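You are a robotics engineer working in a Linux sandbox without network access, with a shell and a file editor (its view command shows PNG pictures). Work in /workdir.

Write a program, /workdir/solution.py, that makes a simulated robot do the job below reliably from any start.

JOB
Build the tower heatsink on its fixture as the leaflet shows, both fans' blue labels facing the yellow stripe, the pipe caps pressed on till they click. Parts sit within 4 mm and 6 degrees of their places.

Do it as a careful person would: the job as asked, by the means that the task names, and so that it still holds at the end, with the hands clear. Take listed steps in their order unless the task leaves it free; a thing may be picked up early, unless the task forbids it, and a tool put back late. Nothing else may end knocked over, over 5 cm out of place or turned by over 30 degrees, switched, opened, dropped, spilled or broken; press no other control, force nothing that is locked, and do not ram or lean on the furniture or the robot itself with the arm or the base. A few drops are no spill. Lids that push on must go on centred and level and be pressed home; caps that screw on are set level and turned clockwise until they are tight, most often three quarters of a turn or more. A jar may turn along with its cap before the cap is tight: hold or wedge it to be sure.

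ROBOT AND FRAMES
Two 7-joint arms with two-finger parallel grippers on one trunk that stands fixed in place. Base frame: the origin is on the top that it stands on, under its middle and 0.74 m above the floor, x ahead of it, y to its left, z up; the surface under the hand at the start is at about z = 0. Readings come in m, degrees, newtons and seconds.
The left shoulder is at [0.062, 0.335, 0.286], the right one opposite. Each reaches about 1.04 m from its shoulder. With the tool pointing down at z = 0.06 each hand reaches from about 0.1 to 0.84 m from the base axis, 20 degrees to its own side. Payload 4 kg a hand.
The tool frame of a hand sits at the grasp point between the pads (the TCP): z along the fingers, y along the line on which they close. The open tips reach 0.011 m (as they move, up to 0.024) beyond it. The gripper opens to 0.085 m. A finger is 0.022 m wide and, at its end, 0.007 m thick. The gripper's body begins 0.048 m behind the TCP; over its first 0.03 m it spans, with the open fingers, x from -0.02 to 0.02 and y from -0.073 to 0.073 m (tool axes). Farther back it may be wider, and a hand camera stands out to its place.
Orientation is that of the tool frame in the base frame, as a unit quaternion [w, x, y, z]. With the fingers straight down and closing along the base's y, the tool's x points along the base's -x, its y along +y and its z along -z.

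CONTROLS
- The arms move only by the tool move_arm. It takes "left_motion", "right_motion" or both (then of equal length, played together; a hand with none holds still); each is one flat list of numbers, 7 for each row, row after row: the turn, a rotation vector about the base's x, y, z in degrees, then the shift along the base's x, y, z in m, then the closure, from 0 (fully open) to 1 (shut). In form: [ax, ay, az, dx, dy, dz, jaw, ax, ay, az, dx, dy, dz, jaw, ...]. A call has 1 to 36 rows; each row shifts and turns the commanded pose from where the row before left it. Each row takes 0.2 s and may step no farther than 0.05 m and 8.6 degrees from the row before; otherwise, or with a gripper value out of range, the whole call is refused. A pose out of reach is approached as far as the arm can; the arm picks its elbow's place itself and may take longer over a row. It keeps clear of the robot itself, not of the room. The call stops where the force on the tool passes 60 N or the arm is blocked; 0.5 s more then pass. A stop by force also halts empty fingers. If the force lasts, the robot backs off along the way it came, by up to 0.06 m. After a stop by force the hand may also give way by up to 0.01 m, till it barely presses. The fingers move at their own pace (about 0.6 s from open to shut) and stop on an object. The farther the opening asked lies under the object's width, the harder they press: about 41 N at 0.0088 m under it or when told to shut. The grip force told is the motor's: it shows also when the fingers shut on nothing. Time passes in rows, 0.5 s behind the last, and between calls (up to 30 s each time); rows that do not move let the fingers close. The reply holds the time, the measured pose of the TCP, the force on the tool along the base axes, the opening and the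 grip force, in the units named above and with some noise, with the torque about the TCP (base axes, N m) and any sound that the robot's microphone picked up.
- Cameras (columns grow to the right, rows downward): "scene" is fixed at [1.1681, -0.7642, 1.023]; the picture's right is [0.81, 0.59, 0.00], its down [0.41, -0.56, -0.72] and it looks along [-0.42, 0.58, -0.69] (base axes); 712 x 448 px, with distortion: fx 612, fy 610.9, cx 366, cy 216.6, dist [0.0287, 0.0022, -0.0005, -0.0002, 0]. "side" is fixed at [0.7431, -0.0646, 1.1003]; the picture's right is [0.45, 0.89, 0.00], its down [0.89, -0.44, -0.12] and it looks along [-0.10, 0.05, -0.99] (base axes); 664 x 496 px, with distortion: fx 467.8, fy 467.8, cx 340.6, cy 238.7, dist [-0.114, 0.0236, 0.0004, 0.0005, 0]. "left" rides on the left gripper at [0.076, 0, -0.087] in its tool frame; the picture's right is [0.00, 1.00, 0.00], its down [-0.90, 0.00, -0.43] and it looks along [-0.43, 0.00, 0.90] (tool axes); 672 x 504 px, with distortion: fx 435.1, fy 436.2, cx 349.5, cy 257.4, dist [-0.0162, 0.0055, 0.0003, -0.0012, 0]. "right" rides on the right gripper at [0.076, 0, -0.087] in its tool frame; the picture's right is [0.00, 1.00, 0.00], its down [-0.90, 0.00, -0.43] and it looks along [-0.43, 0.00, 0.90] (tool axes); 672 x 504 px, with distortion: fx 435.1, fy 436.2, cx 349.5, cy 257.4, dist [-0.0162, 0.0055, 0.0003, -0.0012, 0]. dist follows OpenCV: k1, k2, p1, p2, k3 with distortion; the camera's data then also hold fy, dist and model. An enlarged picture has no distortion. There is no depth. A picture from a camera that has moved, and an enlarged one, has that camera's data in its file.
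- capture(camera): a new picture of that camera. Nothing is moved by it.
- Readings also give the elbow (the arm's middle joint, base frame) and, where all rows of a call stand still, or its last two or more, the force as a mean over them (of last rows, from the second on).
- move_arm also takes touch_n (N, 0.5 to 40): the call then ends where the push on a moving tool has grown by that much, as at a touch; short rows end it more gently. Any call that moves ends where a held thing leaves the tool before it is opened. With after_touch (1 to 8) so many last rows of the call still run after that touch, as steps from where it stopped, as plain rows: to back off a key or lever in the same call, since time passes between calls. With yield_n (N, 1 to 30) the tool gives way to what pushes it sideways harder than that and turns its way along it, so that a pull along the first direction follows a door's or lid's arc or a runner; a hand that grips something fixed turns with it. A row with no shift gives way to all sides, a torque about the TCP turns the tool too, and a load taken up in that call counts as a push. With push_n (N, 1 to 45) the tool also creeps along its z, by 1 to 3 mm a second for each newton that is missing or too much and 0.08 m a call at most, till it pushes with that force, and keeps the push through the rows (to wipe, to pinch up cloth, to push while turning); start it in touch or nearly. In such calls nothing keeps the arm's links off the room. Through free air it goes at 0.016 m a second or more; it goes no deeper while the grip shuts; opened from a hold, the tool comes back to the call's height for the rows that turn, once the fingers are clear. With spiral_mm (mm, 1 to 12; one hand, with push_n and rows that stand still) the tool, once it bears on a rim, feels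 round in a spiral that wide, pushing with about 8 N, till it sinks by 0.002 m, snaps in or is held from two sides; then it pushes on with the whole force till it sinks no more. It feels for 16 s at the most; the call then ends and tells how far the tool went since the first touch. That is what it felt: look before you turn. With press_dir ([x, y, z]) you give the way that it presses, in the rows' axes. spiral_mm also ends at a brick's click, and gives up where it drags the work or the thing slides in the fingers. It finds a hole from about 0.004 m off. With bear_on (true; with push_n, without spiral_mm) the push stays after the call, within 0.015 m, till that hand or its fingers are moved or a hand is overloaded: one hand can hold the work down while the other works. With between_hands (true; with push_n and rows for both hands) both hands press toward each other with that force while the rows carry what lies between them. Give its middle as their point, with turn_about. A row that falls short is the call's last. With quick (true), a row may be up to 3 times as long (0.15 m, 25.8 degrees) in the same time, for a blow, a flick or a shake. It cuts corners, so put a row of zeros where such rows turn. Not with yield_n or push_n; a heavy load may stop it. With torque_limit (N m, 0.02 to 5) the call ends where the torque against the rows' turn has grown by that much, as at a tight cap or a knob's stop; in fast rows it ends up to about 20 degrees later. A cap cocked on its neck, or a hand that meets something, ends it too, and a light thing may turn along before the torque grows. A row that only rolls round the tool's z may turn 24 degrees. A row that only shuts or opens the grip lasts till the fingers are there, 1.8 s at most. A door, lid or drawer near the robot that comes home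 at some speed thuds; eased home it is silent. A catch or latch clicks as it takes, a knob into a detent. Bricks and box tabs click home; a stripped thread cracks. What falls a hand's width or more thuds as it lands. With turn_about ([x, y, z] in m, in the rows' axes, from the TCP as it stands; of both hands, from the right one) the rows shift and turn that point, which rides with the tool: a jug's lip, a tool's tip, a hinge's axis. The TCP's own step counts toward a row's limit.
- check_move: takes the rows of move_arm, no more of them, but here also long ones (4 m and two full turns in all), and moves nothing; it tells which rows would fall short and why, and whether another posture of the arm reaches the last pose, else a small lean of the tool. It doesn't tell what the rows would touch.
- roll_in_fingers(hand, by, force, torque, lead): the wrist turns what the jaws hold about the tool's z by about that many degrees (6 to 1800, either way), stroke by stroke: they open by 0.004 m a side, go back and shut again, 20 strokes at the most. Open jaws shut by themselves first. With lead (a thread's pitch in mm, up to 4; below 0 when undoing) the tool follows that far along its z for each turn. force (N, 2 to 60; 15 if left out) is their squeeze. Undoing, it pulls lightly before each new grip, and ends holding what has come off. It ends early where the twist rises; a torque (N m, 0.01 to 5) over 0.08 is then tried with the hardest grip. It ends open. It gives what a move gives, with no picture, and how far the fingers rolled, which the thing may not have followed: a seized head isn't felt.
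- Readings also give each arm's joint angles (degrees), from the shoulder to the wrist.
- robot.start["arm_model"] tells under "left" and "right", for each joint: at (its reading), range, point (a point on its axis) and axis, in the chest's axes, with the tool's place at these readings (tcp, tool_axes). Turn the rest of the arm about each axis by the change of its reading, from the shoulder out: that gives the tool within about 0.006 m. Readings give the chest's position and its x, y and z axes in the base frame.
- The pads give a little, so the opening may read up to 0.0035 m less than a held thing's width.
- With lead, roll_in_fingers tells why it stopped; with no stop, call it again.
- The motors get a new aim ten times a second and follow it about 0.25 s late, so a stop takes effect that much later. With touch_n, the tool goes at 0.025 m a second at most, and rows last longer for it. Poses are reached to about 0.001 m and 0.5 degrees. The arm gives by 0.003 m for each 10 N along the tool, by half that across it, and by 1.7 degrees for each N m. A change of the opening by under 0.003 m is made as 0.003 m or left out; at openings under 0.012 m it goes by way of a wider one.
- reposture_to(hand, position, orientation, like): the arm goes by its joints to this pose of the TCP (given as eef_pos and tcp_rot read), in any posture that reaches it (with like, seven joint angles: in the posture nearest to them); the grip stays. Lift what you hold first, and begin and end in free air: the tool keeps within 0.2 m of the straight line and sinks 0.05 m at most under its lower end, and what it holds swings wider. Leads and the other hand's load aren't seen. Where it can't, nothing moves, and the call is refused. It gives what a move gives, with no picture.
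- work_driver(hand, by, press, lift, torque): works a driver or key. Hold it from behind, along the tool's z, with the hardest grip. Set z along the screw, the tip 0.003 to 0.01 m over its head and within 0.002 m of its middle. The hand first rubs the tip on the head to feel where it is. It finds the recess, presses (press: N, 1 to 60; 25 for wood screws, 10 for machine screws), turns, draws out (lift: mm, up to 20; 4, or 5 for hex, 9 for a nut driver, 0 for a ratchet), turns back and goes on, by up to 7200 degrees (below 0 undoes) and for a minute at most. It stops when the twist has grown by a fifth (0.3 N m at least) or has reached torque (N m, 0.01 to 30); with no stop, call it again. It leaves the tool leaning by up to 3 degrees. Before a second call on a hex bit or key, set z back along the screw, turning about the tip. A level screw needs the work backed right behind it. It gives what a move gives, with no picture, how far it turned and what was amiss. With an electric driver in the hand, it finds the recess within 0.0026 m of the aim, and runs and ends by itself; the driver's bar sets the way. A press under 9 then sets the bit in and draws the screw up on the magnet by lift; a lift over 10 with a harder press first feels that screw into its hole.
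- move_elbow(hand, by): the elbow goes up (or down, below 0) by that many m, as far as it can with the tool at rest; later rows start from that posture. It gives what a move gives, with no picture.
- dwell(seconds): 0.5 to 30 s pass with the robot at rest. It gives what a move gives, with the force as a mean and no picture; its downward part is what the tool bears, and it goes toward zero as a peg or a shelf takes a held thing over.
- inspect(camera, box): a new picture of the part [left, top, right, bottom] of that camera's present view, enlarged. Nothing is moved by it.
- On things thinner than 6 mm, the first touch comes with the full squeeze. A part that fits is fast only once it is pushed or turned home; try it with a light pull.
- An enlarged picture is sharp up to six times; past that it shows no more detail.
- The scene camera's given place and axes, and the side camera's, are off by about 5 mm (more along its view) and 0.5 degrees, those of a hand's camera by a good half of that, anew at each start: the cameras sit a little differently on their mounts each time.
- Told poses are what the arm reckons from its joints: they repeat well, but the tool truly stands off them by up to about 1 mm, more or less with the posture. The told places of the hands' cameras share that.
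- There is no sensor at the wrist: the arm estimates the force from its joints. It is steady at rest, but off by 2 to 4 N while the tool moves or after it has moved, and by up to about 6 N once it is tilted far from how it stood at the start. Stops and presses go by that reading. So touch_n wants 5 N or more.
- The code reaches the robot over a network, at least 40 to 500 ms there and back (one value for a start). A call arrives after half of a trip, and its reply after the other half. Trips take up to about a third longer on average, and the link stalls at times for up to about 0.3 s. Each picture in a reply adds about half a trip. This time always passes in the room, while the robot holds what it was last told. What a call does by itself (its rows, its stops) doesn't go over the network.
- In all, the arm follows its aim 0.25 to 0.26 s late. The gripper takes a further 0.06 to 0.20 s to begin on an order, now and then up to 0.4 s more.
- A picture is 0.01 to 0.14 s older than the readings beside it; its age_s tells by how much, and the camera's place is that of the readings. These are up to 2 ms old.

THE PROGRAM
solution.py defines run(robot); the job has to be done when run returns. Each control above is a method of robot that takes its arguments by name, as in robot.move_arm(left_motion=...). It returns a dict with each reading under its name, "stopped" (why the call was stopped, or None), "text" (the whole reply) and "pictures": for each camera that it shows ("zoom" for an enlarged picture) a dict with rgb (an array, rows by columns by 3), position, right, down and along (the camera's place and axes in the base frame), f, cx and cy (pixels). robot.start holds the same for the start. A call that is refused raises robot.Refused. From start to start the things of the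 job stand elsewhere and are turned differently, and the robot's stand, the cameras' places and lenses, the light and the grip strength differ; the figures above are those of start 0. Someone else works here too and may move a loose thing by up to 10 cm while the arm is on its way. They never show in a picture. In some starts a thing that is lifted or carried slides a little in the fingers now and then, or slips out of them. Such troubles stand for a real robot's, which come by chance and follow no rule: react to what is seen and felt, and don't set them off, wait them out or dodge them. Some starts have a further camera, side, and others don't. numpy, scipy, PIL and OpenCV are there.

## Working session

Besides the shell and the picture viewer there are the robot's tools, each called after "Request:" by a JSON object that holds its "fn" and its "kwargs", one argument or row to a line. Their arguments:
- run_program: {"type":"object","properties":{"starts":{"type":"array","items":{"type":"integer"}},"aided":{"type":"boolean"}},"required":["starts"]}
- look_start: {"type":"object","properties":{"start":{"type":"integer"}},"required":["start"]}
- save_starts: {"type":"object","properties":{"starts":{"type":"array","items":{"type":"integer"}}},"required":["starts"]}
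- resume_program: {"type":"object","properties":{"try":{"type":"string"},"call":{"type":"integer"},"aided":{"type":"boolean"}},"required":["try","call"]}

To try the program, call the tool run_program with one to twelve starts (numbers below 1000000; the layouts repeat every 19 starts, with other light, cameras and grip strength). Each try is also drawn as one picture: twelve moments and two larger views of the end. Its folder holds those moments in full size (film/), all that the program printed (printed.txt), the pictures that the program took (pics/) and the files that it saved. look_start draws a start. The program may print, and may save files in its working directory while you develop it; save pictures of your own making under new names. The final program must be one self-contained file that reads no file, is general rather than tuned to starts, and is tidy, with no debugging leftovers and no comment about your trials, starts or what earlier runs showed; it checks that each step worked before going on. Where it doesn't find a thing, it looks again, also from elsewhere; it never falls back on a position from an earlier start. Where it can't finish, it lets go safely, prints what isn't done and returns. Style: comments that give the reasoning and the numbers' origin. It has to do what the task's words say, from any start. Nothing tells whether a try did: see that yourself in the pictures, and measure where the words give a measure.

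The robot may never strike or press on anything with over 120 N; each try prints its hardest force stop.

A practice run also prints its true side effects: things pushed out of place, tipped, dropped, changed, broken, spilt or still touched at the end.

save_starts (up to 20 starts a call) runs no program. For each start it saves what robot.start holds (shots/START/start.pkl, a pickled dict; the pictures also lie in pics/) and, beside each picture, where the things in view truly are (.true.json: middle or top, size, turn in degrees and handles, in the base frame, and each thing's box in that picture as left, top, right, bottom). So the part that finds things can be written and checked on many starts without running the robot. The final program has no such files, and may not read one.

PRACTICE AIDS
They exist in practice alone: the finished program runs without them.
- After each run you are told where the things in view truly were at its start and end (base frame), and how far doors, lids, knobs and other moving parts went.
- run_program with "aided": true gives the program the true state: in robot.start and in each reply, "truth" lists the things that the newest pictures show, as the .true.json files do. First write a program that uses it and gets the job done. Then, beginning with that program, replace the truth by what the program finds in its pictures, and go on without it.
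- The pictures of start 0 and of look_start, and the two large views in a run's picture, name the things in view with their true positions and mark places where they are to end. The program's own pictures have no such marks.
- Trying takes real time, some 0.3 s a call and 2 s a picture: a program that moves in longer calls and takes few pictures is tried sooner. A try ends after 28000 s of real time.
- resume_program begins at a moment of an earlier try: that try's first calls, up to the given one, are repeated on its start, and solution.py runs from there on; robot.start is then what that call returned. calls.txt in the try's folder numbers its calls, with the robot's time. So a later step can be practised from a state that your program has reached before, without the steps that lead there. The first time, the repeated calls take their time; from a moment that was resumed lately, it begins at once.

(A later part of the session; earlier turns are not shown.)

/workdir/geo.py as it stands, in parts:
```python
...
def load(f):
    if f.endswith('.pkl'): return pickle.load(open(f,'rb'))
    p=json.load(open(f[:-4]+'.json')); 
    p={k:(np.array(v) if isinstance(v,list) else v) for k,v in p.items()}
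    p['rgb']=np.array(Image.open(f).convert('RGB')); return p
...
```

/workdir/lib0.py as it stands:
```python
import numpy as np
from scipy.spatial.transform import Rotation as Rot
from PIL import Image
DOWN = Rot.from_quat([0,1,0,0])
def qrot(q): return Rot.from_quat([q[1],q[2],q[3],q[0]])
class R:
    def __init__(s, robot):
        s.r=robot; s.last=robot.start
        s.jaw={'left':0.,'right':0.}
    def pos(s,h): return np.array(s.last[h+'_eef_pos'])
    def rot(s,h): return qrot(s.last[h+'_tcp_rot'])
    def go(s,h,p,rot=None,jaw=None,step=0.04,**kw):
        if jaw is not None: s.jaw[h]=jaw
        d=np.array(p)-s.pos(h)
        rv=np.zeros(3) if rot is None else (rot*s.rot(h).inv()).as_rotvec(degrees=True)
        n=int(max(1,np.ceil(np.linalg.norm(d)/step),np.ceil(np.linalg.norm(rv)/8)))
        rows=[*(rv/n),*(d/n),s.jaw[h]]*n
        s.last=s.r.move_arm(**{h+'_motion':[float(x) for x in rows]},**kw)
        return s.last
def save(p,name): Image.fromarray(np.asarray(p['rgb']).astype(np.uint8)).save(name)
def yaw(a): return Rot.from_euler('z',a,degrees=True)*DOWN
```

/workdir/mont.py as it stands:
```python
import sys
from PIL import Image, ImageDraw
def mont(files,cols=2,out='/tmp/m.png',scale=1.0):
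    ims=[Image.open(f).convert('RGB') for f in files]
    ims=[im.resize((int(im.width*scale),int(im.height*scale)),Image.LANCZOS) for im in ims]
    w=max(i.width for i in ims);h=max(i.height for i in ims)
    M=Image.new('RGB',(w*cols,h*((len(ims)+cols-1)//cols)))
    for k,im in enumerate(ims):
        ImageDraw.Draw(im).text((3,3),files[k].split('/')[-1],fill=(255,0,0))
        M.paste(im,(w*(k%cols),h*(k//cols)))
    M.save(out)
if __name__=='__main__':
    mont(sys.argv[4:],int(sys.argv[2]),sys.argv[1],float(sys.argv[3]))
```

View /tmp/m0.png

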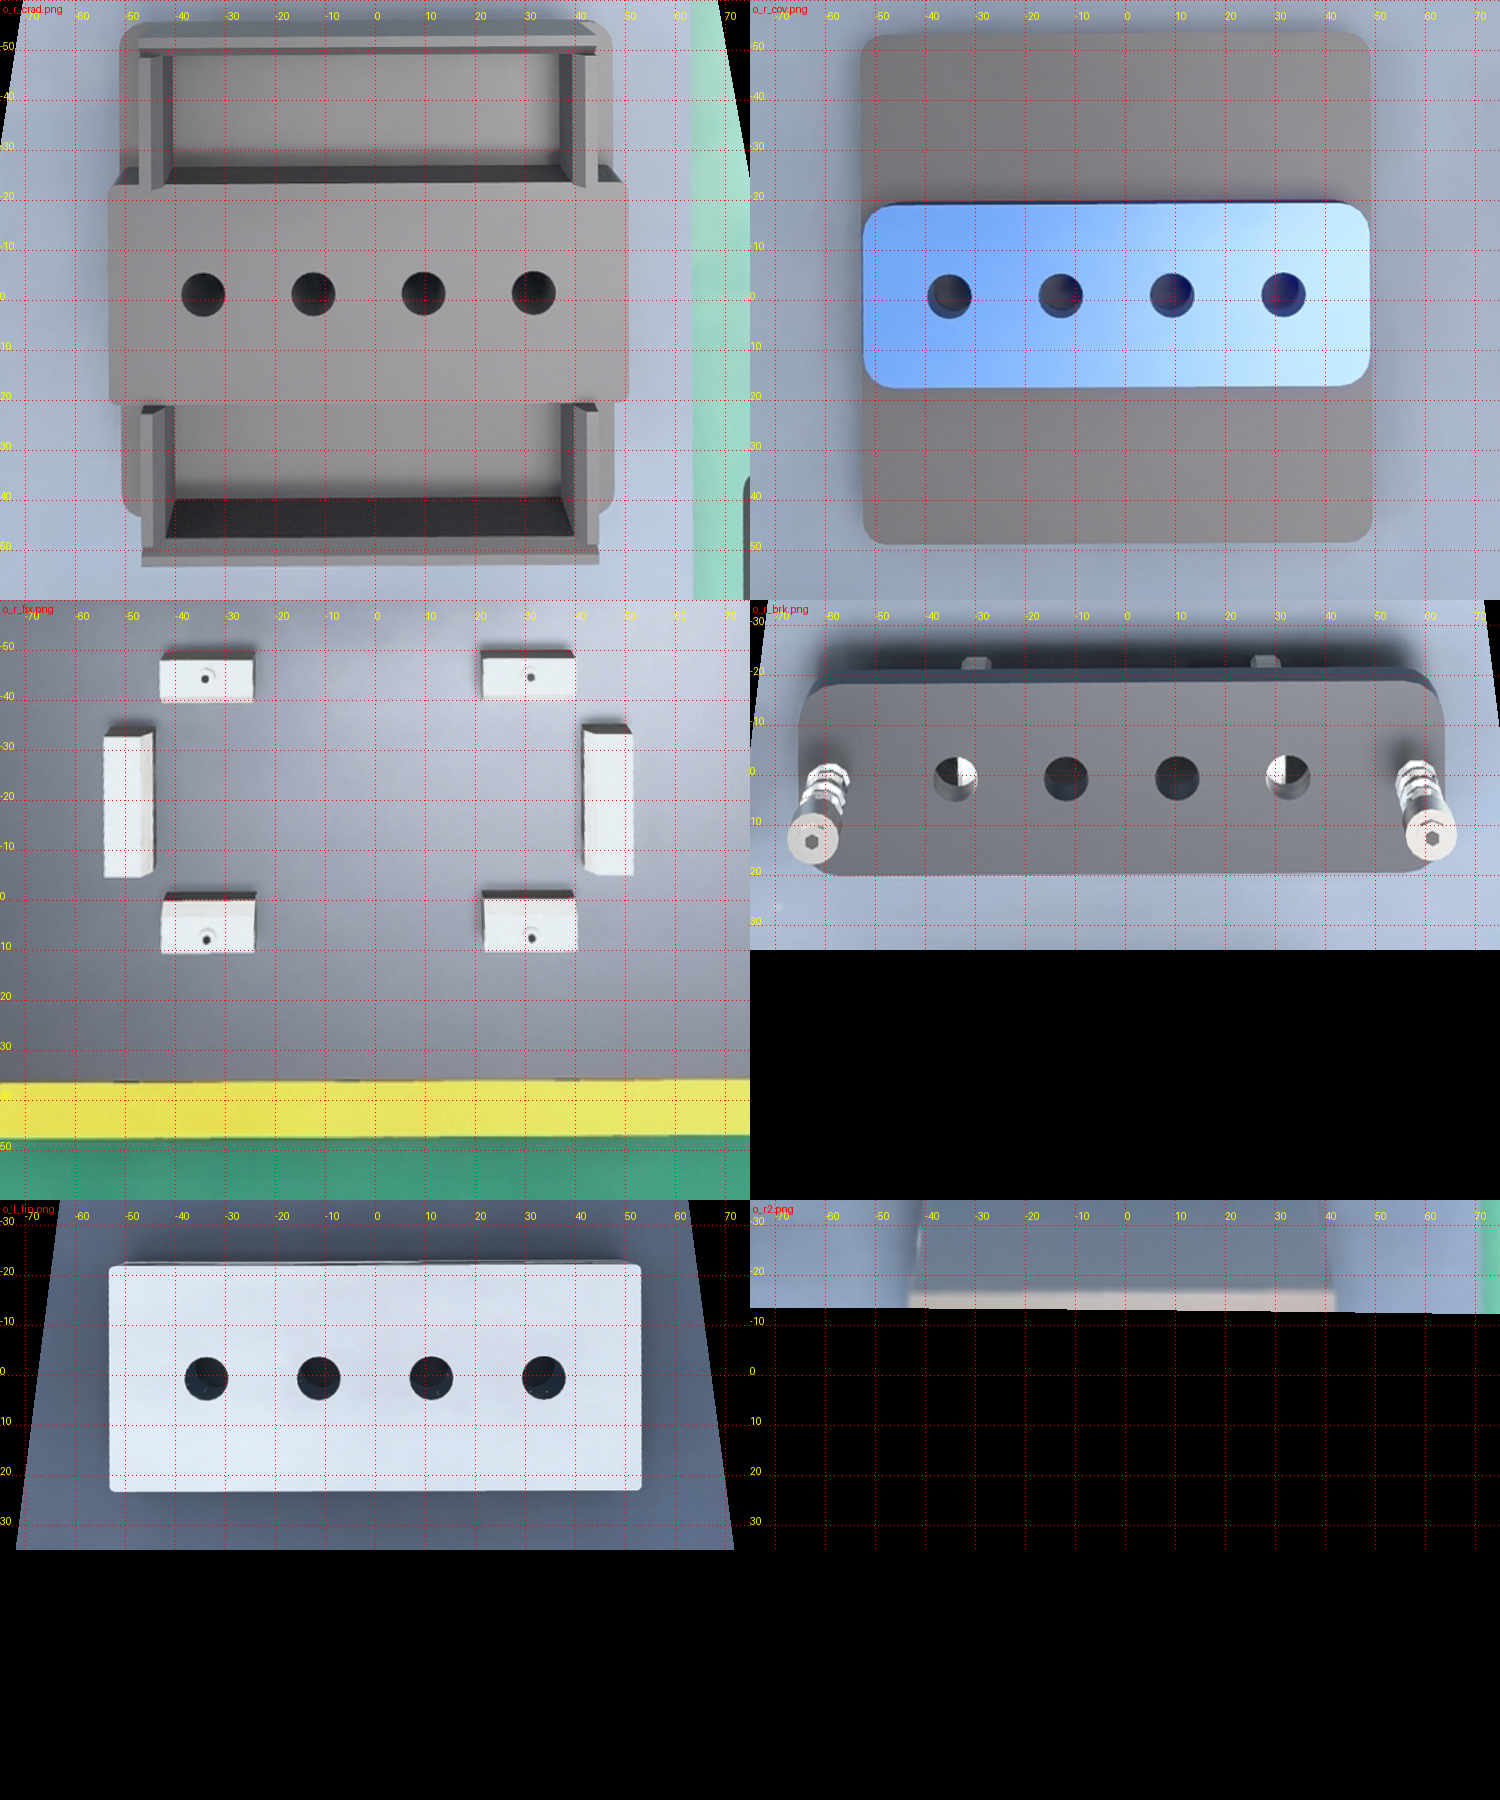

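```bash
cd /workdir; cp lib0.py solution.py; cat >> solution.py <<'EOF'
import pickle
def proj(p,X):
    d=np.array(X)-p['position']; z=d@p['along']
    return np.array([p['cx']+p['f']*(d@p['right'])/z,p['cy']+p['f']*(d@p['down'])/z]),z
def run(robot):
    r=R(robot)
    r.go('left',[0.35,0.55,0.35])
    def zoom(cam,X,w,name,p):
        c,z=proj(p,X); w=w*p['f']/z; H,W=p['rgb'].shape[:2]
        box=[int(max(0,c[0]-w)),int(max(0,c[1]-w*H/W)),int(min(W,c[0]+w)),int(min(H,c[1]+w*H/W))]
        o=robot.inspect(camera=cam,box=box); z=o['pictures']['zoom']; z['tcp']=r.pos('right'); z['R']=r.rot('right').as_matrix(); save(z,name+'.png'); pickle.dump(z,open(name+'.pkl','wb'))
        print(name,list(o.keys()))
    p=robot.start['pictures']['scene']
    P=np.array([0.6,0.05,0.2]); r.go('right',[0.55,-0.1,0.3])
    d=P+[0,0,0.05]-p['position']; d/=np.linalg.norm(d)
    z=np.array([0,0,-1.]); z-=d*(z@d); z/=np.linalg.norm(z)
    for nm,y in [('side',-d),('front',np.cross(z,-d))]:
        Rm=Rot.from_matrix(np.stack([np.cross(y,z),y,z],1))
        o=r.go('right',P,Rm,jaw=0.48); print(o['text'])
        o=r.go('right',P,Rm,jaw=0.48); print(o['text'])
        zoom('scene',P-0.07*z,0.19,'g_'+nm,p)
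        zoom('scene',P-0.01*z,0.08,'g2_'+nm,p)
    for j in [0,0.1,0.3,0.6,0.8,0.9,1]:
        o=r.go('right',P,Rm,jaw=j); print(j,o['right_gripper_width'],o['right_finger_force'],o['right_eef_pos'],o['time'])
        o=r.go('right',P,Rm,jaw=j); print(j,o['right_gripper_width'],o['right_finger_force'],o['right_eef_pos'],o['time'])
        if j in (0,0.8,1): zoom('scene',P-0.01*z,0.1,f'g3_{j}',p)
    r.go('right',[0.5,-0.1,0.3],DOWN,jaw=0)
    for k in range(6):
        o=robot.move_arm(right_motion=[0,0,0,0,0,0,0]); print('still',o['right_eef_pos'],o['right_tcp_rot'],o['right_force'],o['time'])
    for k in range(10):
        o=robot.move_arm(right_motion=[0,0,0,0.0002,0,0,0]); print('x',o['right_eef_pos'],o['right_tcp_rot'],o['right_force'],o['time'])
    for k in range(10):
        o=robot.move_arm(right_motion=[0,0,0,0,0,-0.01*(-1)**k,0]); print('z',o['right_eef_pos'],o['right_tcp_rot'],o['right_force'],o['time'])
EOF
```

```text
(no output)
```

Request:
{"fn": "run_program", "kwargs": {
  "starts": [16]
}}

```text
start 16: the program ran to its end; ended at 72 s after 54 calls; force stops 0; side effects: none; picture: runs/004_start16/film.png
truly, at the start (base frame, m): base block middle [0.585, -0.245, 0.018], turned 90.0 degrees; spring bracket middle [0.51, -0.245, 0.021], turned 90.0 degrees; fan cradle middle [0.395, -0.24, 0.021], turned 90.0 degrees; tower fan middle [0.57, 0.3, 0.046], turned 90.0 degrees; tower fan middle [0.485, 0.3, 0.046], turned 90.0 degrees; fin pack middle [0.581, 0.14, 0.013], turned 90.0 degrees; fin pack middle [0.507, 0.14, 0.013], turned 90.0 degrees; fin pack middle [0.433, 0.14, 0.013], turned 90.0 degrees; fin pack middle [0.359, 0.14, 0.013], turned 90.0 degrees; fin pack middle [0.385, 0.3, 0.013], turned 90.0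 degrees; top cover middle [0.41, -0.4, 0.015], turned 90.0 degrees; short heat pipe middle [0.52, -0.46, 0.082], turned 90.0 degrees; short heat pipe middle [0.52, -0.42, 0.082], turned 90.0 degrees; short heat pipe middle [0.52, -0.38, 0.082], turned 90.0 degrees; short heat pipe middle [0.52, -0.34, 0.082], turned 90.0 degrees; pipe cap middle [0.585, -0.46, 0.017], turned 90.0 degrees
truly, at the end (base frame, m): base block middle [0.585, -0.245, 0.018], turned 90.0 degrees; spring bracket middle [0.51, -0.245, 0.021], turned 90.0 degrees; fan cradle middle [0.395, -0.24, 0.021], turned 90.0 degrees; tower fan middle [0.57, 0.3, 0.046], turned 90.0 degrees; tower fan middle [0.485, 0.3, 0.046], turned 90.0 degrees; fin pack middle [0.581, 0.14, 0.013], turned 90.0 degrees; fin pack middle [0.507, 0.14, 0.013], turned 90.0 degrees; fin pack middle [0.433, 0.14, 0.013], turned 90.0 degrees; fin pack middle [0.359, 0.14, 0.013], turned 90.0 degrees; fin pack middle [0.385, 0.3, 0.013], turned 90.0 degrees; top cover middle [0.41, -0.4, 0.015], turned 90.0 degrees; short heat pipe middle [0.52, -0.46, 0.082], turned 90.0 degrees; short heat pipe middle [0.52, -0.42, 0.082], turned 90.0 degrees; short heat pipe middle [0.52, -0.38, 0.082], turned 90.0 degrees; short heat pipe middle [0.52, -0.34, 0.082], turned 90.0 degrees; pipe cap middle [0.585, -0.46, 0.017], turned 90.0 degrees
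.0171 0.1 [0.5674, -0.0408, 0.2605] 30.6
0.8 0.0171 0.0 [0.5674, -0.0408, 0.2605] 31.8
g3_0.8 ['stopped', 'text', '4.85 times; it has an f, cx and cy of its own', 'pictures']
0.9 0.0087 0.2 [0.5674, -0.0408, 0.2605] 34.4
0.9 0.0087 0.1 [0.5674, -0.0408, 0.2605] 35.5
1 0.0 34.8 [0.5674, -0.0408, 0.2604] 37.3
1 0.0 35.5 [0.5674, -0.0408, 0.2604] 38.5
g3_1 ['stopped', 'text', '4.85 times; it has an f, cx and cy of its own', 'pictures']
still [0.5005, -0.0999, 0.3003] [-0.001, -0.003, 1.0, 0.002] [0.9, -1.5, 0.4] 42.2
still [0.5004, -0.0999, 0.3004] [-0.001, -0.003, 1.0, 0.002] [0.9, -1.5, 0.4] 43.3
still [0.5005, -0.0999, 0.3004] [-0.001, -0.003, 1.0, 0.002] [0.9, -1.4, 0.4] 44.5
still [0.5005, -0.0999, 0.3004] [-0.001, -0.003, 1.0, 0.002] [0.9, -1.4, 0.4] 45.7
still [0.5004, -0.0999, 0.3004] [-0.001, -0.003, 1.0, 0.002] [0.9, -1.4, 0.4] 46.8
still [0.5005, -0.0999, 0.3004] [-0.001, -0.003, 1.0, 0.002] [0.8, -1.5, 0.4] 48.0
x [0.5004, -0.0997, 0.3002] [-0.001, -0.003, 1.0, 0.002] [0.3, -0.7, 1.3] 49.2
x [0.5004, -0.0999, 0.3004] [-0.001, -0.003, 1.0, 0.002] [0.4, -0.7, 1.2] 50.3
x [0.5004, -0.0999, 0.3004] [-0.001, -0.003, 1.0, 0.002] [0.3, -0.7, 1.2] 51.5
x [0.5004, -0.0999, 0.3004] [-0.001, -0.003, 1.0, 0.002] [0.3, -0.7, 1.2] 52.7
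x [0.5004, -0.0999, 0.3004] [-0.001, -0.003, 1.0, 0.002] [0.3, -0.7, 1.3] 53.8
x [0.5014, -0.1004, 0.3003] [-0.001, -0.003, 1.0, 0.002] [0.6, -1.0, -0.2] 55.0
x [0.5013, -0.1004, 0.3003] [-0.001, -0.003, 1.0, 0.002] [0.5, -0.9, -0.2] 56.1
x [0.502, -0.0999, 0.3003] [-0.001, -0.003, 1.0, 0.002] [1.5, -0.2, -0.9] 57.3
x [0.502, -0.0999, 0.3001] [-0.001, -0.003, 1.0, 0.002] [1.4, -0.2, -0.8] 58.7
x [0.502, -0.0999, 0.3001] [-0.001, -0.003, 1.0, 0.002] [1.4, -0.2, -0.9] 59.8
z [0.5021, -0.1, 0.2905] [-0.002, -0.003, 1.0, 0.002] [2.5, -0.7, 2.5] 61.0
z [0.5024, -0.1001, 0.3002] [-0.001, -0.002, 1.0, 0.002] [-0.2, -0.7, 0.2] 62.3
z [0.502, -0.1004, 0.2896] [-0.002, -0.003, 1.0, 0.002] [0.3, 0.2, 1.0] 63.5
z [0.5023, -0.1002, 0.3005] [-0.001, -0.002, 1.0, 0.003] [0.7, 1.1, 0.5] 64.6
z [0.5022, -0.1004, 0.2901] [-0.001, -0.003, 1.0, 0.002] [2.3, 0.3, 1.2] 65.8
z [0.5022, -0.1, 0.3002] [-0.001, -0.002, 1.0, 0.002] [1.1, 2.2, 0.1] 67.0
z [0.5023, -0.0997, 0.2899] [-0.001, -0.003, 1.0, 0.002] [0.5, 0.6, 0.1] 68.1
z [0.5028, -0.1003, 0.3006] [-0.001, -0.002, 1.0, 0.002] [1.0, 0.8, -0.9] 69.3
z [0.5019, -0.1, 0.29] [-0.001, -0.003, 1.0, 0.002] [3.2, -2.9, 1.4] 70.5
z [0.5029, -0.1004, 0.3004] [-0.001, -0.002, 1.0, 0.003] [2.3, 0.6, 1.2] 71.7
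```

```bash
cd /workdir/runs/004_start16; grep -v "^left\|^chest\|elbow" printed.txt | head -70;  python3 ../../mont.py /tmp/m0.png 2 1 g_side.png g_front.png g2_side.png g2_front.png
```

```text
time: 9.7
right_eef_pos: [0.5676, -0.042, 0.2613]
right_tcp_rot: [0.045, 0.116, 0.984, 0.127]
right_force: [0.5, -1.7, 2.2]
right_moment: [0.19, 0.07, 0.27]
right_gripper_width: 0.0445
right_finger_force: 0.1
right_joint angles: [59.8, 68.9, 112.2, 77.0, -89.5, 113.9, -175.3]
right hand out of reach, approached as far as the arm can: row 3 (row 3: joint 7 at its end (1 is at the shoulder); short by 0.008 m and 3.0 degrees)
right joints allow a turn about the tool's z of: [0.0, -350.0]
time: 10.8
right_eef_pos: [0.5675, -0.0407, 0.2606]
right_tcp_rot: [0.048, 0.12, 0.983, 0.131]
right_force: [-0.1, -0.3, -1.1]
right_moment: [0.08, -0.3, 0.29]
right_gripper_width: 0.0445
right_finger_force: 0.0
right_joint angles: [60.2, 68.9, 112.1, 77.7, -89.7, 113.4, -175.5]
right hand out of reach, approached as far as the arm can: row 1 (row 1: joint 7 at its end (1 is at the shoulder); short by 0.021 m and 7.0 degrees)
right joints allow a turn about the tool's z of: [0.0, -350.0]
g_side ['stopped', 'text', '2.54 times; it has an f, cx and cy of its own', 'pictures']
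g2_side ['stopped', 'text', '6.06 times; it has an f, cx and cy of its own', 'pictures']
time: 13.8
right_eef_pos: [0.5673, -0.0408, 0.2606]
right_tcp_rot: [0.047, 0.12, 0.983, 0.131]
right_force: [0.0, -0.3, -1.1]
right_moment: [0.08, -0.3, 0.29]
right_gripper_width: 0.0445
right_finger_force: 0.2
right_joint angles: [60.2, 68.9, 112.1, 77.7, -89.7, 113.5, -175.5]
right hand out of reach, approached as far as the arm can: row 1 (row 1: joint 7 at its end (1 is at the shoulder); short by 0.008 m and 8.0 degrees)
right joints allow a turn about the tool's z of: [0.0, -350.0]
time: 14.9
right_eef_pos: [0.5673, -0.0408, 0.2605]
right_tcp_rot: [0.047, 0.12, 0.983, 0.131]
right_force: [0.0, -0.3, -1.1]
right_moment: [0.08, -0.3, 0.3]
right_gripper_width: 0.0445
right_finger_force: 0.1
right_joint angles: [60.2, 68.9, 112.1, 77.7, -89.7, 113.5, -175.5]
right hand out of reach, approached as far as the arm can: row 1 (row 1: joint 7 at its end (1 is at the shoulder); short by 0.008 m and 8.0 degrees)
right joints allow a turn about the tool's z of: [0.0, -350.0]
g_front ['stopped', 'text', '2.54 times; it has an f, cx and cy of its own', 'pictures']
g2_front ['stopped', 'text', '6.06 times; it has an f, cx and cy of its own', 'pictures']
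0 0.0851 0.1 [0.5674, -0.0408, 0.2605] 18.4
0 0.0851 0.1 [0.5673, -0.0408, 0.2605] 19.6
g3_0 ['stopped', 'text', '4.85 times; it has an f, cx and cy of its own', 'pictures']
0.1 0.0764 0.1 [0.5674, -0.0408, 0.2605] 22.1
0.1 0.0764 0.0 [0.5674, -0.0408, 0.2605] 23.3
0.3 0.0593 0.0 [0.5674, -0.0408, 0.2605] 24.9
0.3 0.0593 0.0 [0.5674, -0.0408, 0.2605] 26.1
0.6 0.0346 0.0 [0.5674, -0.0408, 0.2605] 27.8
0.6 0.0346 0.0 [0.5674, -0.0408, 0.2605] 28.9
0.8 0.0171 0.1 [0.5674, -0.0408, 0.2605] 30.6
0.8 0.0171 0.0 [0.5674, -0.0408, 0.2605] 31.8
g3_0.8 ['stopped', 'text', '4.85 times; it has an f, cx and cy of its own', 'pictures']
0.9 0.0087 0.2 [0.5674, -0.0408, 0.2605] 34.4
0.9 0.0087 0.1 [0.5674, -0.0408, 0.2605] 35.5
1 0.0 34.8 [0.5674, -0.0408, 0.2604] 37.3
1 0.0 35.5 [0.5674, -0.0408, 0.2604] 38.5
g3_1 ['stopped', 'text', '4.85 times; it has an f, cx and cy of its own', 'pictures']
still [0.5005, -0.0999, 0.3003] [-0.001, -0.003, 1.0, 0.002] [0.9, -1.5, 0.4] 42.2
still [0.5004, -0.0999, 0.3004] [-0.001, -0.003, 1.0, 0.002] [0.9, -1.5, 0.4] 43.3
still [0.5005, -0.0999, 0.3004] [-0.001, -0.003, 1.0, 0.002] [0.9, -1.4, 0.4] 44.5
still [0.5005, -0.0999, 0.3004] [-0.001, -0.003, 1.0, 0.002] [0.9, -1.4, 0.4] 45.7
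still [0.5004, -0.0999, 0.3004] [-0.001, -0.003, 1.0, 0.002] [0.9, -1.4, 0.4] 46.8
still [0.5005, -0.0999, 0.3004] [-0.001, -0.003, 1.0, 0.002] [0.8, -1.5, 0.4] 48.0
x [0.5004, -0.0997, 0.3002] [-0.001, -0.003, 1.0, 0.002] [0.3, -0.7, 1.3] 49.2
x [0.5004, -0.0999, 0.3004] [-0.001, -0.003, 1.0, 0.002] [0.4, -0.7, 1.2] 50.3
x [0.5004, -0.0999, 0.3004] [-0.001, -0.003, 1.0, 0.002] [0.3, -0.7, 1.2] 51.5
```

View /tmp/m0.png

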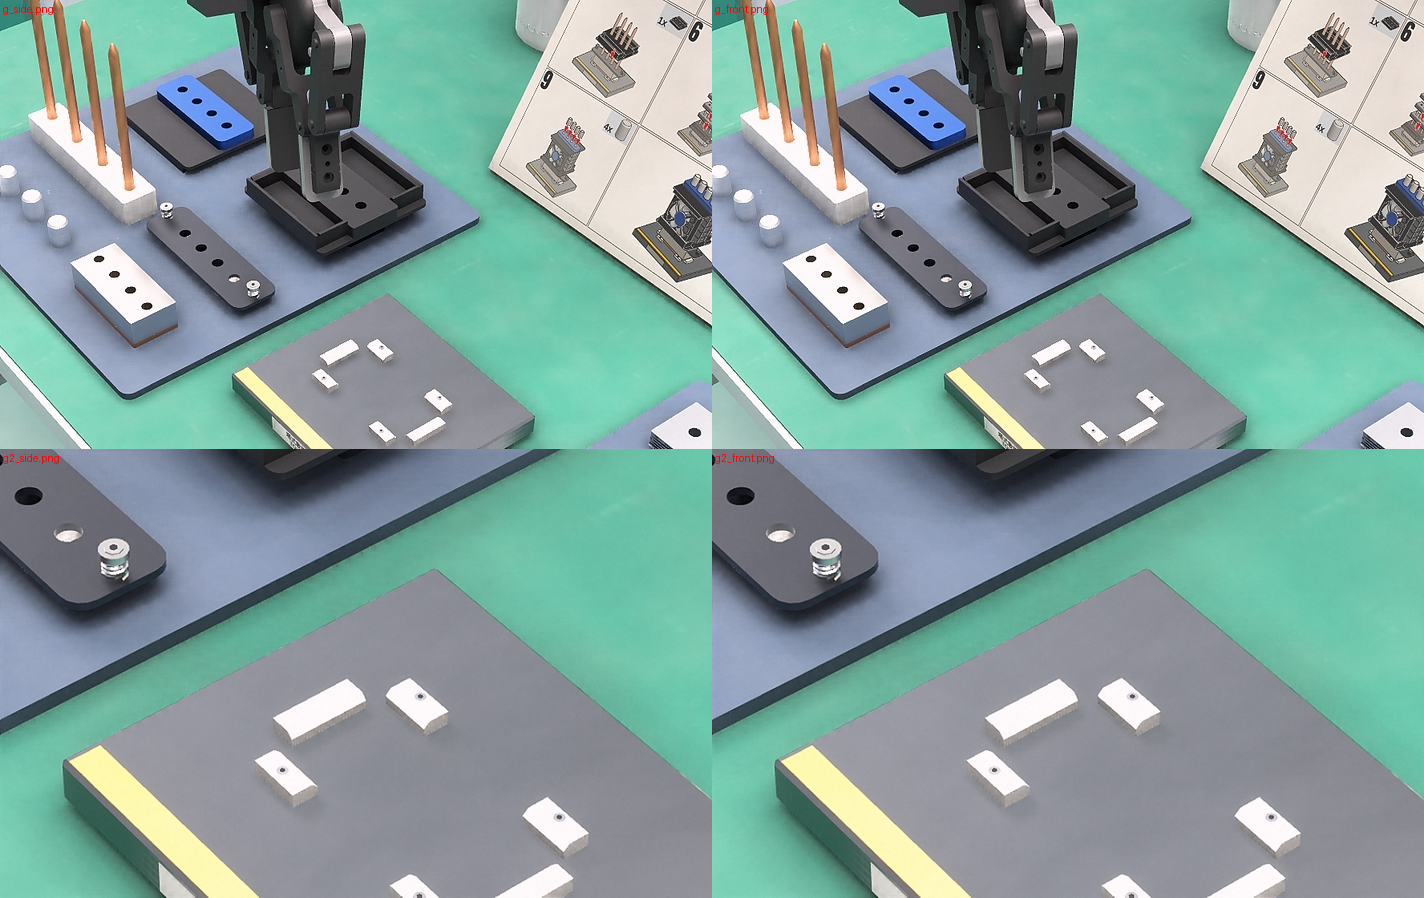

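```bash
cd /workdir; cp lib0.py solution.py; cat >> solution.py <<'EOF'
import pickle
def proj(p,X):
    d=np.array(X)-p['position']; z=d@p['along']
    return np.array([p['cx']+p['f']*(d@p['right'])/z,p['cy']+p['f']*(d@p['down'])/z]),z
def run(robot):
    r=R(robot)
    r.go('left',[0.35,0.55,0.35])
    def zoom(cam,X,w,name,p):
        c,z=proj(p,X); w=w*p['f']/z; H,W=p['rgb'].shape[:2]
        box=[int(max(0,c[0]-w)),int(max(0,c[1]-w*H/W)),int(min(W,c[0]+w)),int(min(H,c[1]+w*H/W))]
        o=robot.inspect(camera=cam,box=box); z=o['pictures']['zoom']; z['tcp']=r.pos('right'); z['R']=r.rot('right').as_matrix(); save(z,name+'.png'); pickle.dump(z,open(name+'.pkl','wb'))
    p=robot.start['pictures']['scene']
    P=np.array([0.55,0.0,0.12]); r.go('right',[0.55,-0.2,0.3],yaw(90)); r.go('right',[0.55,0,0.3],yaw(170))
    d=P+[0,0,0.05]-p['position']; d/=np.linalg.norm(d)
    z=np.array([0,0,-1.]); z-=d*(z@d); z/=np.linalg.norm(z)
    for nm,y in [('side',d),('front',np.cross(z,d))]:
        Rm=Rot.from_matrix(np.stack([np.cross(y,z),y,z],1))
        o=r.go('right',P,Rm,jaw=0.48); print(o['text'])
        zoom('scene',P-0.07*z,0.19,'g_'+nm,p)
        zoom('scene',P-0.01*z,0.08,'g2_'+nm,p)
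    for j in [0,0.81,1]:
        o=r.go('right',P,Rm,jaw=j); print(j,o['right_gripper_width'],o['right_finger_force'],o['right_eef_pos'],o['time'])
        zoom('scene',P-0.01*z,0.1,f'g3_{j}',p)
EOF
cat > /tmp/go.py <<'EOF'
import sys; sys.path.insert(0,'/workdir')
from geo import *
def tortho(p,ax,res=0.0004,h=(0.13,-0.19,0.04)):
    a=np.arange(-h[0],h[0],res); b=np.arange(h[1],h[2],res)
    B,A=np.meshgrid(b,a,indexing='ij')
    X=p['tcp']+A[...,None]*p['R'][:,ax]+B[...,None]*p['R'][:,2]
    uv=proj(p,X); im=np.stack([ndi.map_coordinates(p['rgb'][...,k].astype(float),[uv[...,1],uv[...,0]],order=1) for k in range(3)],-1)
    im=(255*(im/255)**.6).astype(np.uint8); T=[]
    for k in range(-20,21):
        i=int(round((k*0.02-h[1])/res)); j=int(round((k*0.02+h[0])/res))
        if 0<=i<im.shape[0]: im[i,::4]=(255,0,0); T.append(((0,i-10),k))
        if 0<=j<im.shape[1]: im[::4,j]=(255,0,0); T.append(((j,10),k))
    I=Image.fromarray(im); D=ImageDraw.Draw(I)
    for q,k in T: D.text(q,str(k*20),fill=(255,255,0))
    return I
tortho(load('g_side.pkl'),0).save('/tmp/a.png'); tortho(load('g_front.pkl'),1).save('/tmp/b.png')
tortho(load('g2_side.pkl'),0,0.0002,(0.065,-0.07,0.04)).save('/tmp/c.png')
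tortho(load('g2_front.pkl'),1,0.0002,(0.065,-0.07,0.04)).save('/tmp/d.png')
tortho(load('g3_0.pkl'),1,0.0002,(0.065,-0.07,0.04)).save('/tmp/e.png')
tortho(load('g3_1.pkl'),1,0.0002,(0.065,-0.07,0.04)).save('/tmp/f.png')
EOF
```

```text
(no output)
```

Request:
{"fn": "run_program", "kwargs": {
  "starts": [16]
}}

```text
start 16: the program ran to its end; ended at 29 s after 15 calls; force stops 0; side effects: none; picture: runs/005_start16/film.png
truly, at the start (base frame, m): base block middle [0.585, -0.245, 0.018], turned 90.0 degrees; spring bracket middle [0.51, -0.245, 0.021], turned 90.0 degrees; fan cradle middle [0.395, -0.24, 0.021], turned 90.0 degrees; tower fan middle [0.57, 0.3, 0.046], turned 90.0 degrees; tower fan middle [0.485, 0.3, 0.046], turned 90.0 degrees; fin pack middle [0.581, 0.14, 0.013], turned 90.0 degrees; fin pack middle [0.507, 0.14, 0.013], turned 90.0 degrees; fin pack middle [0.433, 0.14, 0.013], turned 90.0 degrees; fin pack middle [0.359, 0.14, 0.013], turned 90.0 degrees; fin pack middle [0.385, 0.3, 0.013], turned 90.0 degrees; top cover middle [0.41, -0.4, 0.015], turned 90.0 degrees; short heat pipe middle [0.52, -0.46, 0.082], turned 90.0 degrees; short heat pipe middle [0.52, -0.42, 0.082], turned 90.0 degrees; short heat pipe middle [0.52, -0.38, 0.082], turned 90.0 degrees; short heat pipe middle [0.52, -0.34, 0.082], turned 90.0 degrees; pipe cap middle [0.585, -0.46, 0.017], turned 90.0 degrees
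truly, at the end (base frame, m): base block middle [0.585, -0.245, 0.018], turned 90.0 degrees; spring bracket middle [0.51, -0.245, 0.021], turned 90.0 degrees; fan cradle middle [0.395, -0.24, 0.021], turned 90.0 degrees; tower fan middle [0.57, 0.3, 0.046], turned 90.0 degrees; tower fan middle [0.485, 0.3, 0.046], turned 90.0 degrees; fin pack middle [0.581, 0.14, 0.013], turned 90.0 degrees; fin pack middle [0.507, 0.14, 0.013], turned 90.0 degrees; fin pack middle [0.433, 0.14, 0.013], turned 90.0 degrees; fin pack middle [0.359, 0.14, 0.013], turned 90.0 degrees; fin pack middle [0.385, 0.3, 0.013], turned 90.0 degrees; top cover middle [0.41, -0.4, 0.015], turned 90.0 degrees; short heat pipe middle [0.52, -0.46, 0.082], turned 90.0 degrees; short heat pipe middle [0.52, -0.42, 0.082], turned 90.0 degrees; short heat pipe middle [0.52, -0.38, 0.082], turned 90.0 degrees; short heat pipe middle [0.52, -0.34, 0.082], turned 90.0 degrees; pipe cap middle [0.585, -0.46, 0.017], turned 90.0 degrees
time: 14.8
left_eef_pos: [0.3512, 0.5496, 0.3502]
left_tcp_rot: [0.0, -0.001, 1.0, -0.001]
left_force: [1.5, 0.2, 0.1]
left_moment: [-0.18, 0.13, -0.05]
left_gripper_width: 0.0851
left_finger_force: 0.0
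left_joint angles: [-91.6, 37.4, -98.5, 89.1, 37.1, 95.8, 175.3]
left_elbow: [0.0398, 0.58, 0.6241]
right_eef_pos: [0.5503, -0.0006, 0.1199]
right_tcp_rot: [-0.336, 0.881, -0.312, 0.119]
right_force: [2.5, -1.8, 1.8]
right_moment: [0.08, 0.25, 0.79]
right_gripper_width: 0.0445
right_finger_force: 0.1
right_joint angles: [-5.0, 45.8, -45.0, 114.2, -47.2, -13.6, -8.3]
right_elbow: [0.3569, -0.3631, 0.5819]
right joints allow a turn about the tool's z of: [250.0, -320.0]
chest position: [0.0001, -0.0, 0.2859]
chest axes: [[1.0, 0.0, 0.0], [0.0, 1.0, 0.0], [0.0, 0.0, 1.0]]
time: 19.9
left_eef_pos: [0.3512, 0.5496, 0.3503]
left_tcp_rot: [0.0, -0.001, 1.0, 0.0]
left_force: [1.5, 0.2, 0.0]
left_moment: [-0.18, 0.14, -0.05]
left_gripper_width: 0.0851
left_finger_force: 0.0
left_joint angles: [-91.6, 37.4, -98.5, 89.1, 37.1, 95.8, 175.3]
left_elbow: [0.0398, 0.58, 0.6241]
right_eef_pos: [0.5503, -0.0001, 0.1198]
right_tcp_rot: [0.322, -0.402, 0.843, 0.155]
right_force: [1.3, -2.3, 0.6]
right_moment: [0.06, 0.09, 0.42]
right_gripper_width: 0.0445
right_finger_force: 0.1
right_joint angles: [-15.6, 59.9, -67.9, 113.9, -66.1, -32.2, -69.0]
right_elbow: [0.405, -0.4361, 0.502]
right joints allow a turn about the tool's z of: [160.0, -360.0]
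chest position: [0.0001, -0.0, 0.2859]
chest axes: [[1.0, 0.0, 0.0], [0.0, 1.0, 0.0], [0.0, 0.0, 1.0]]
0 0.0851 0.1 [0.5505, -0.0001, 0.1199] 23.3
0.81 0.016 0.1 [0.5491, 0.0002, 0.1203] 25.8
1 0.0 35.4 [0.5507, 0.0003, 0.1201] 28.4
```

```bash
cd /workdir/runs/005_start16; grep -v "^left\|^chest\|elbow" printed.txt | head -40; python3 /tmp/go.py && python3 ../../mont.py /tmp/m0.png 2 1 /tmp/[a-f].png
```

```text
time: 14.8
right_eef_pos: [0.5503, -0.0006, 0.1199]
right_tcp_rot: [-0.336, 0.881, -0.312, 0.119]
right_force: [2.5, -1.8, 1.8]
right_moment: [0.08, 0.25, 0.79]
right_gripper_width: 0.0445
right_finger_force: 0.1
right_joint angles: [-5.0, 45.8, -45.0, 114.2, -47.2, -13.6, -8.3]
right joints allow a turn about the tool's z of: [250.0, -320.0]
time: 19.9
right_eef_pos: [0.5503, -0.0001, 0.1198]
right_tcp_rot: [0.322, -0.402, 0.843, 0.155]
right_force: [1.3, -2.3, 0.6]
right_moment: [0.06, 0.09, 0.42]
right_gripper_width: 0.0445
right_finger_force: 0.1
right_joint angles: [-15.6, 59.9, -67.9, 113.9, -66.1, -32.2, -69.0]
right joints allow a turn about the tool's z of: [160.0, -360.0]
0 0.0851 0.1 [0.5505, -0.0001, 0.1199] 23.3
0.81 0.016 0.1 [0.5491, 0.0002, 0.1203] 25.8
1 0.0 35.4 [0.5507, 0.0003, 0.1201] 28.4
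```

View /tmp/m0.png

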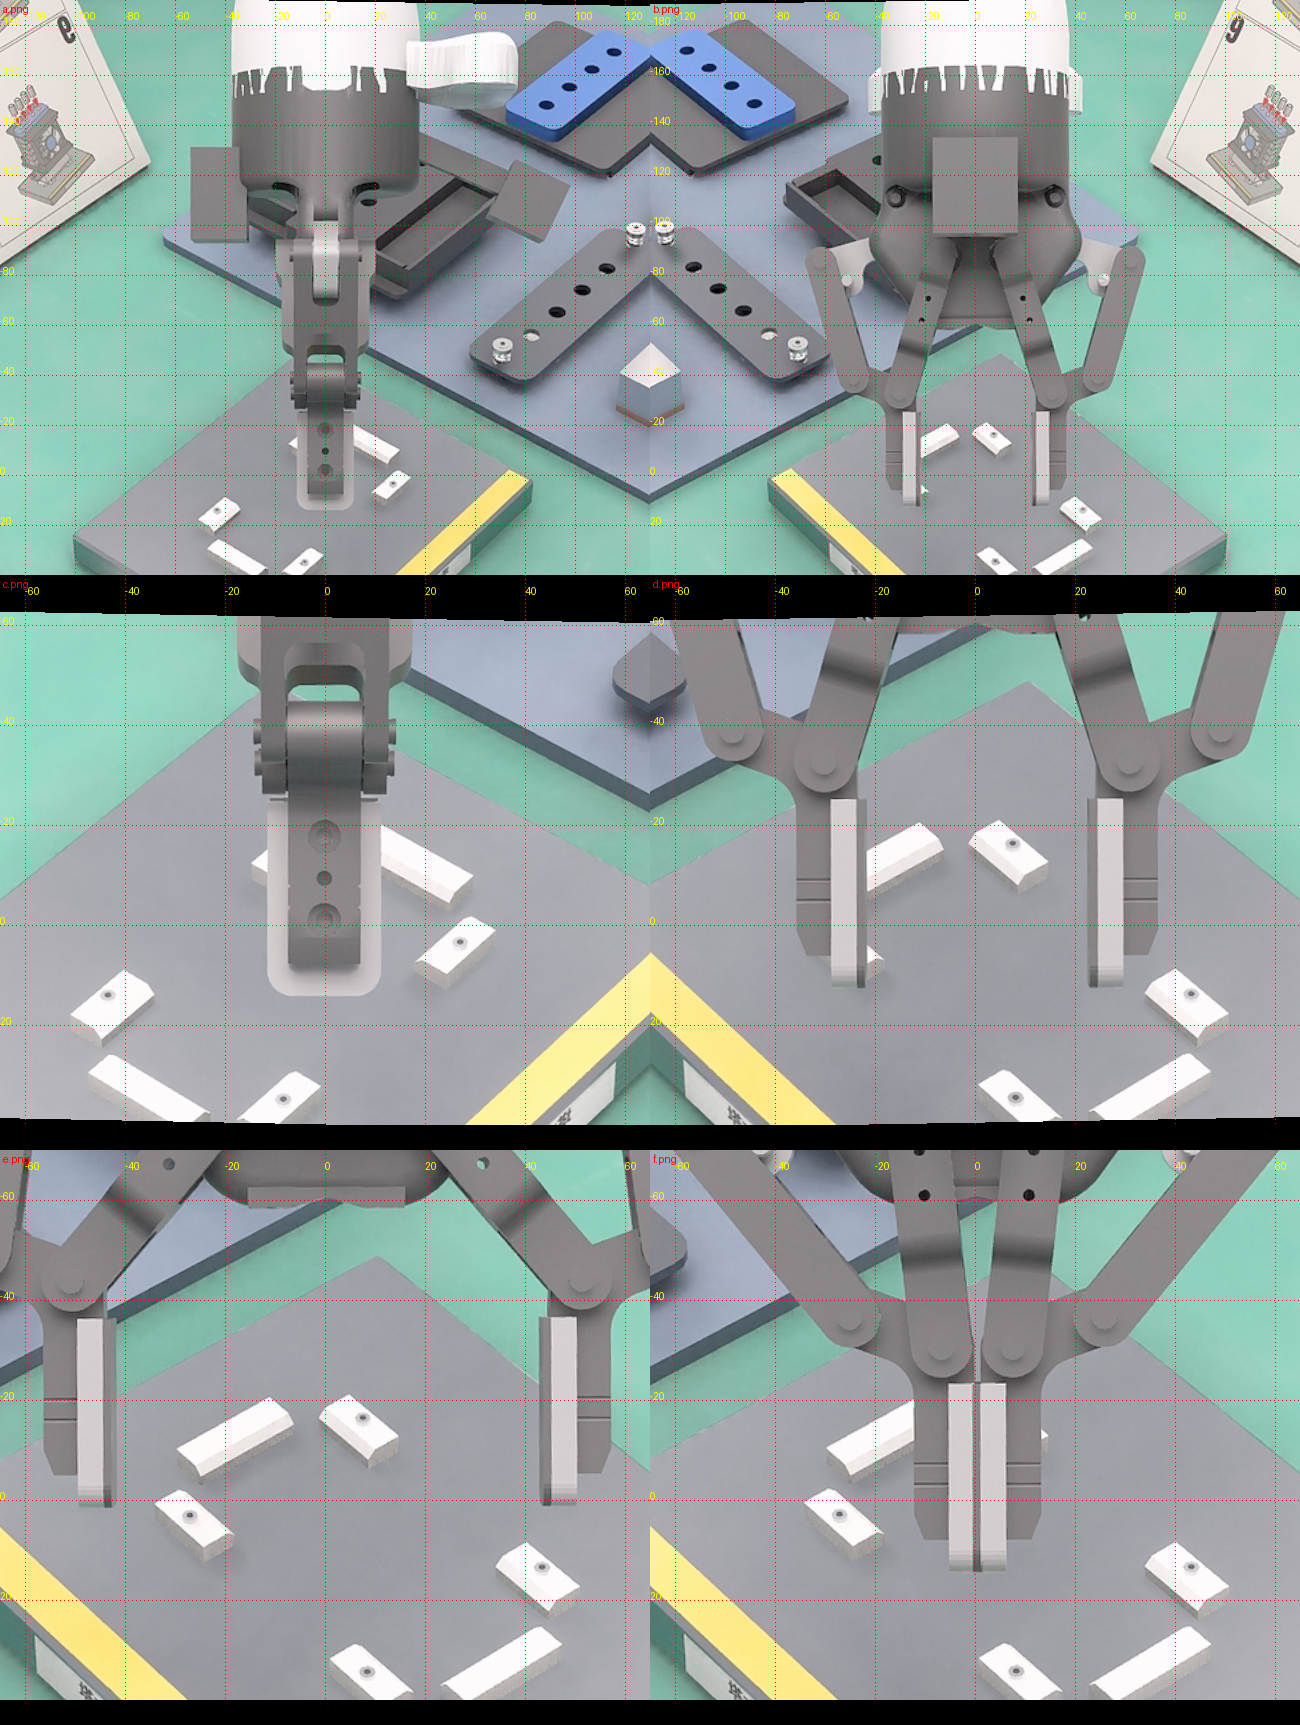

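```bash
mkdir -p /workdir/dev; cd /workdir/dev; cat > core0.py <<'EOF'
import numpy as np, pickle
from scipy.spatial.transform import Rotation as Rot
from PIL import Image
DOWN = np.diag([-1.0, 1.0, -1.0])
def rotv(v): return Rot.from_rotvec(v, degrees=True).as_matrix()
def rotvec(R): return Rot.from_matrix(R).as_rotvec(degrees=True)
def rz(a): return rotv([0,0,a])
def attitude(yaw, lean=0.0):
    """fingers down, camera turned by yaw; lean tips the fingers toward the camera side"""
    return rz(yaw) @ DOWN @ rotv([0, lean, 0])
def split(R):
    z=R[:,2]; ax=np.cross([0,0,-1.],z); s=np.linalg.norm(ax)
    t=ax/max(s,1e-12)*np.degrees(np.arctan2(s,-z[2]))
    Y=rotv(-t)@R@DOWN
    return np.array([t[0],t[1],np.degrees(np.arctan2(Y[1,0],Y[0,0]))%360])
def join(a): return rotv([a[0],a[1],0])@rz(a[2])@DOWN
class Hand:
    def __init__(s,robot,name):
        s.r=robot; s.n=name; s.o=robot.start; s.jaw=0.; s.sync()
    @property
    def pos(s): return np.array(s.o[s.n+'_eef_pos'])
    @property
    def rot(s): return Rot.from_quat(np.roll(s.o[s.n+'_tcp_rot'],-1)).as_matrix()
    @property
    def force(s): return np.array(s.o[s.n+'_force'])
    @property
    def width(s): return s.o[s.n+'_gripper_width']
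    def sync(s): s.p,s.R=s.pos,s.rot
    def info(s,tag=''):
        o=s.o; n=s.n
        print(tag,'t',o['time'],'p',o[n+'_eef_pos'],'dcmd',np.round((s.pos-s.p)*1e3,1),np.round(rotvec(s.rot@s.R.T),1),'F',o[n+'_force'],'M',o[n+'_moment'],'w',o[n+'_gripper_width'],o[n+'_finger_force'],'q',o[n+'_joint angles'],o['stopped'],[l for l in o['text'].split('\n') if not l.startswith(('left_','right_','time','chest','left joints','right joints'))])
    def home(s,p,R,like):
        s.o=s.r.reposture_to(hand=s.n,position=[float(x) for x in p],orientation=[float(x) for x in np.roll(Rot.from_matrix(R).as_quat(),1)],like=like); s.sync()
    def go(s,p=None,R=None,w=None,step=0.04,still=0,**kw):
        if w is not None: s.jaw=float(np.clip(1-w/0.085,0,1))
        p=s.p if p is None else np.array(p,float); R=s.R if R is None else R
        a,b=split(s.R),split(R)
        n=int(max(1,np.ceil(np.linalg.norm(p-s.p)/step),np.ceil((np.linalg.norm((b-a)[:2])+abs(b[2]-a[2]))/8)))
        rows=[[*rotvec(join(a+(b-a)*(k+1)/n)@join(a+(b-a)*k/n).T),*((p-s.p)/n),s.jaw] for k in range(n)]+[[0]*6+[s.jaw]]*still
        for k in range(0,len(rows),36):
            s.o=s.r.move_arm(**{s.n+'_motion':[float(x) for r in rows[k:k+36] for x in r]},**kw)
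            if s.o['stopped']: break
        s.p,s.R=p,R
        if s.o['stopped'] or 'out of reach' in s.o['text'] or 'push_n' in kw or 'yield_n' in kw: s.sync()
        return s.o
    def by(s,d,**kw): return s.go(s.p+np.array(d),**kw)
def project(p,X):
    d=np.array(X)-p['position']; z=d@p['along']
    return np.array([p['cx']+p['f']*(d@p['right'])/z,p['cy']+p['f']*(d@p['down'])/z]),z
CAM=np.array([0.076,0,-0.087]); ALONG=np.array([-0.43,0,0.9028])
def keep(p,name):
    Image.fromarray(np.asarray(p['rgb']).astype(np.uint8)).save(name+'.png'); pickle.dump(p,open(name+'.pkl','wb')); return p
def zoom(robot,cam,X,w,name,hand=None):
    p=dict(robot.start['pictures'][cam])
    if hand is not None:
        R=hand.rot; p.update(position=hand.pos+R@CAM,right=R[:,1],along=R@ALONG,down=R@np.cross(ALONG,[0,1,0]))
    c,z=project(p,X); w=w*p['f']/z; H,W=p['rgb'].shape[:2]
    box=[int(max(0,c[0]-w)),int(max(0,c[1]-w*H/W)),int(min(W,c[0]+w)),int(min(H,c[1]+w*H/W))]
    return keep(robot.inspect(camera=cam,box=box)['pictures']['zoom'],name)
def aim(X,R,dist): return np.array(X)-R@ALONG*dist-R@CAM
def homes(robot):
    L,Rr=Hand(robot,'left'),Hand(robot,'right')
    for h,y in ((L,0.32),(Rr,-0.32)):
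        h.go([h.p[0],h.p[1],0.35]); h.home([0.45,y,0.35],attitude(180),[0,20,0,95,0,65,0]); h.info('home')
    return L,Rr
EOF
cat core0.py > ../solution.py; cat >> ../solution.py <<'EOF'
def run(robot):
    L,R=homes(robot)
    F=np.array([0.5,-0.05,0.02])
    for h,y in ((R,-0.32),(L,0.32)):
        for i,(yaw,lean,d) in enumerate([(180,25,0.33),(180,25,0.2),(180,0,0.2),(90,0,0.2),(90,25,0.2),(90,45,0.22),(270,45,0.22),(270,25,0.2),(270,0,0.2),(270,0,0.3)]):
            A=attitude(yaw,lean)
            h.go(aim(F,A,d),A); h.info(f'v{i}')
            zoom(robot,h.n,F,0.11,f'cal_{h.n}{i}',h)
        h.go([0.5,0,0.3]); h.go([0.45,y,0.35],attitude(180))
EOF
```

```text
(no output)
```

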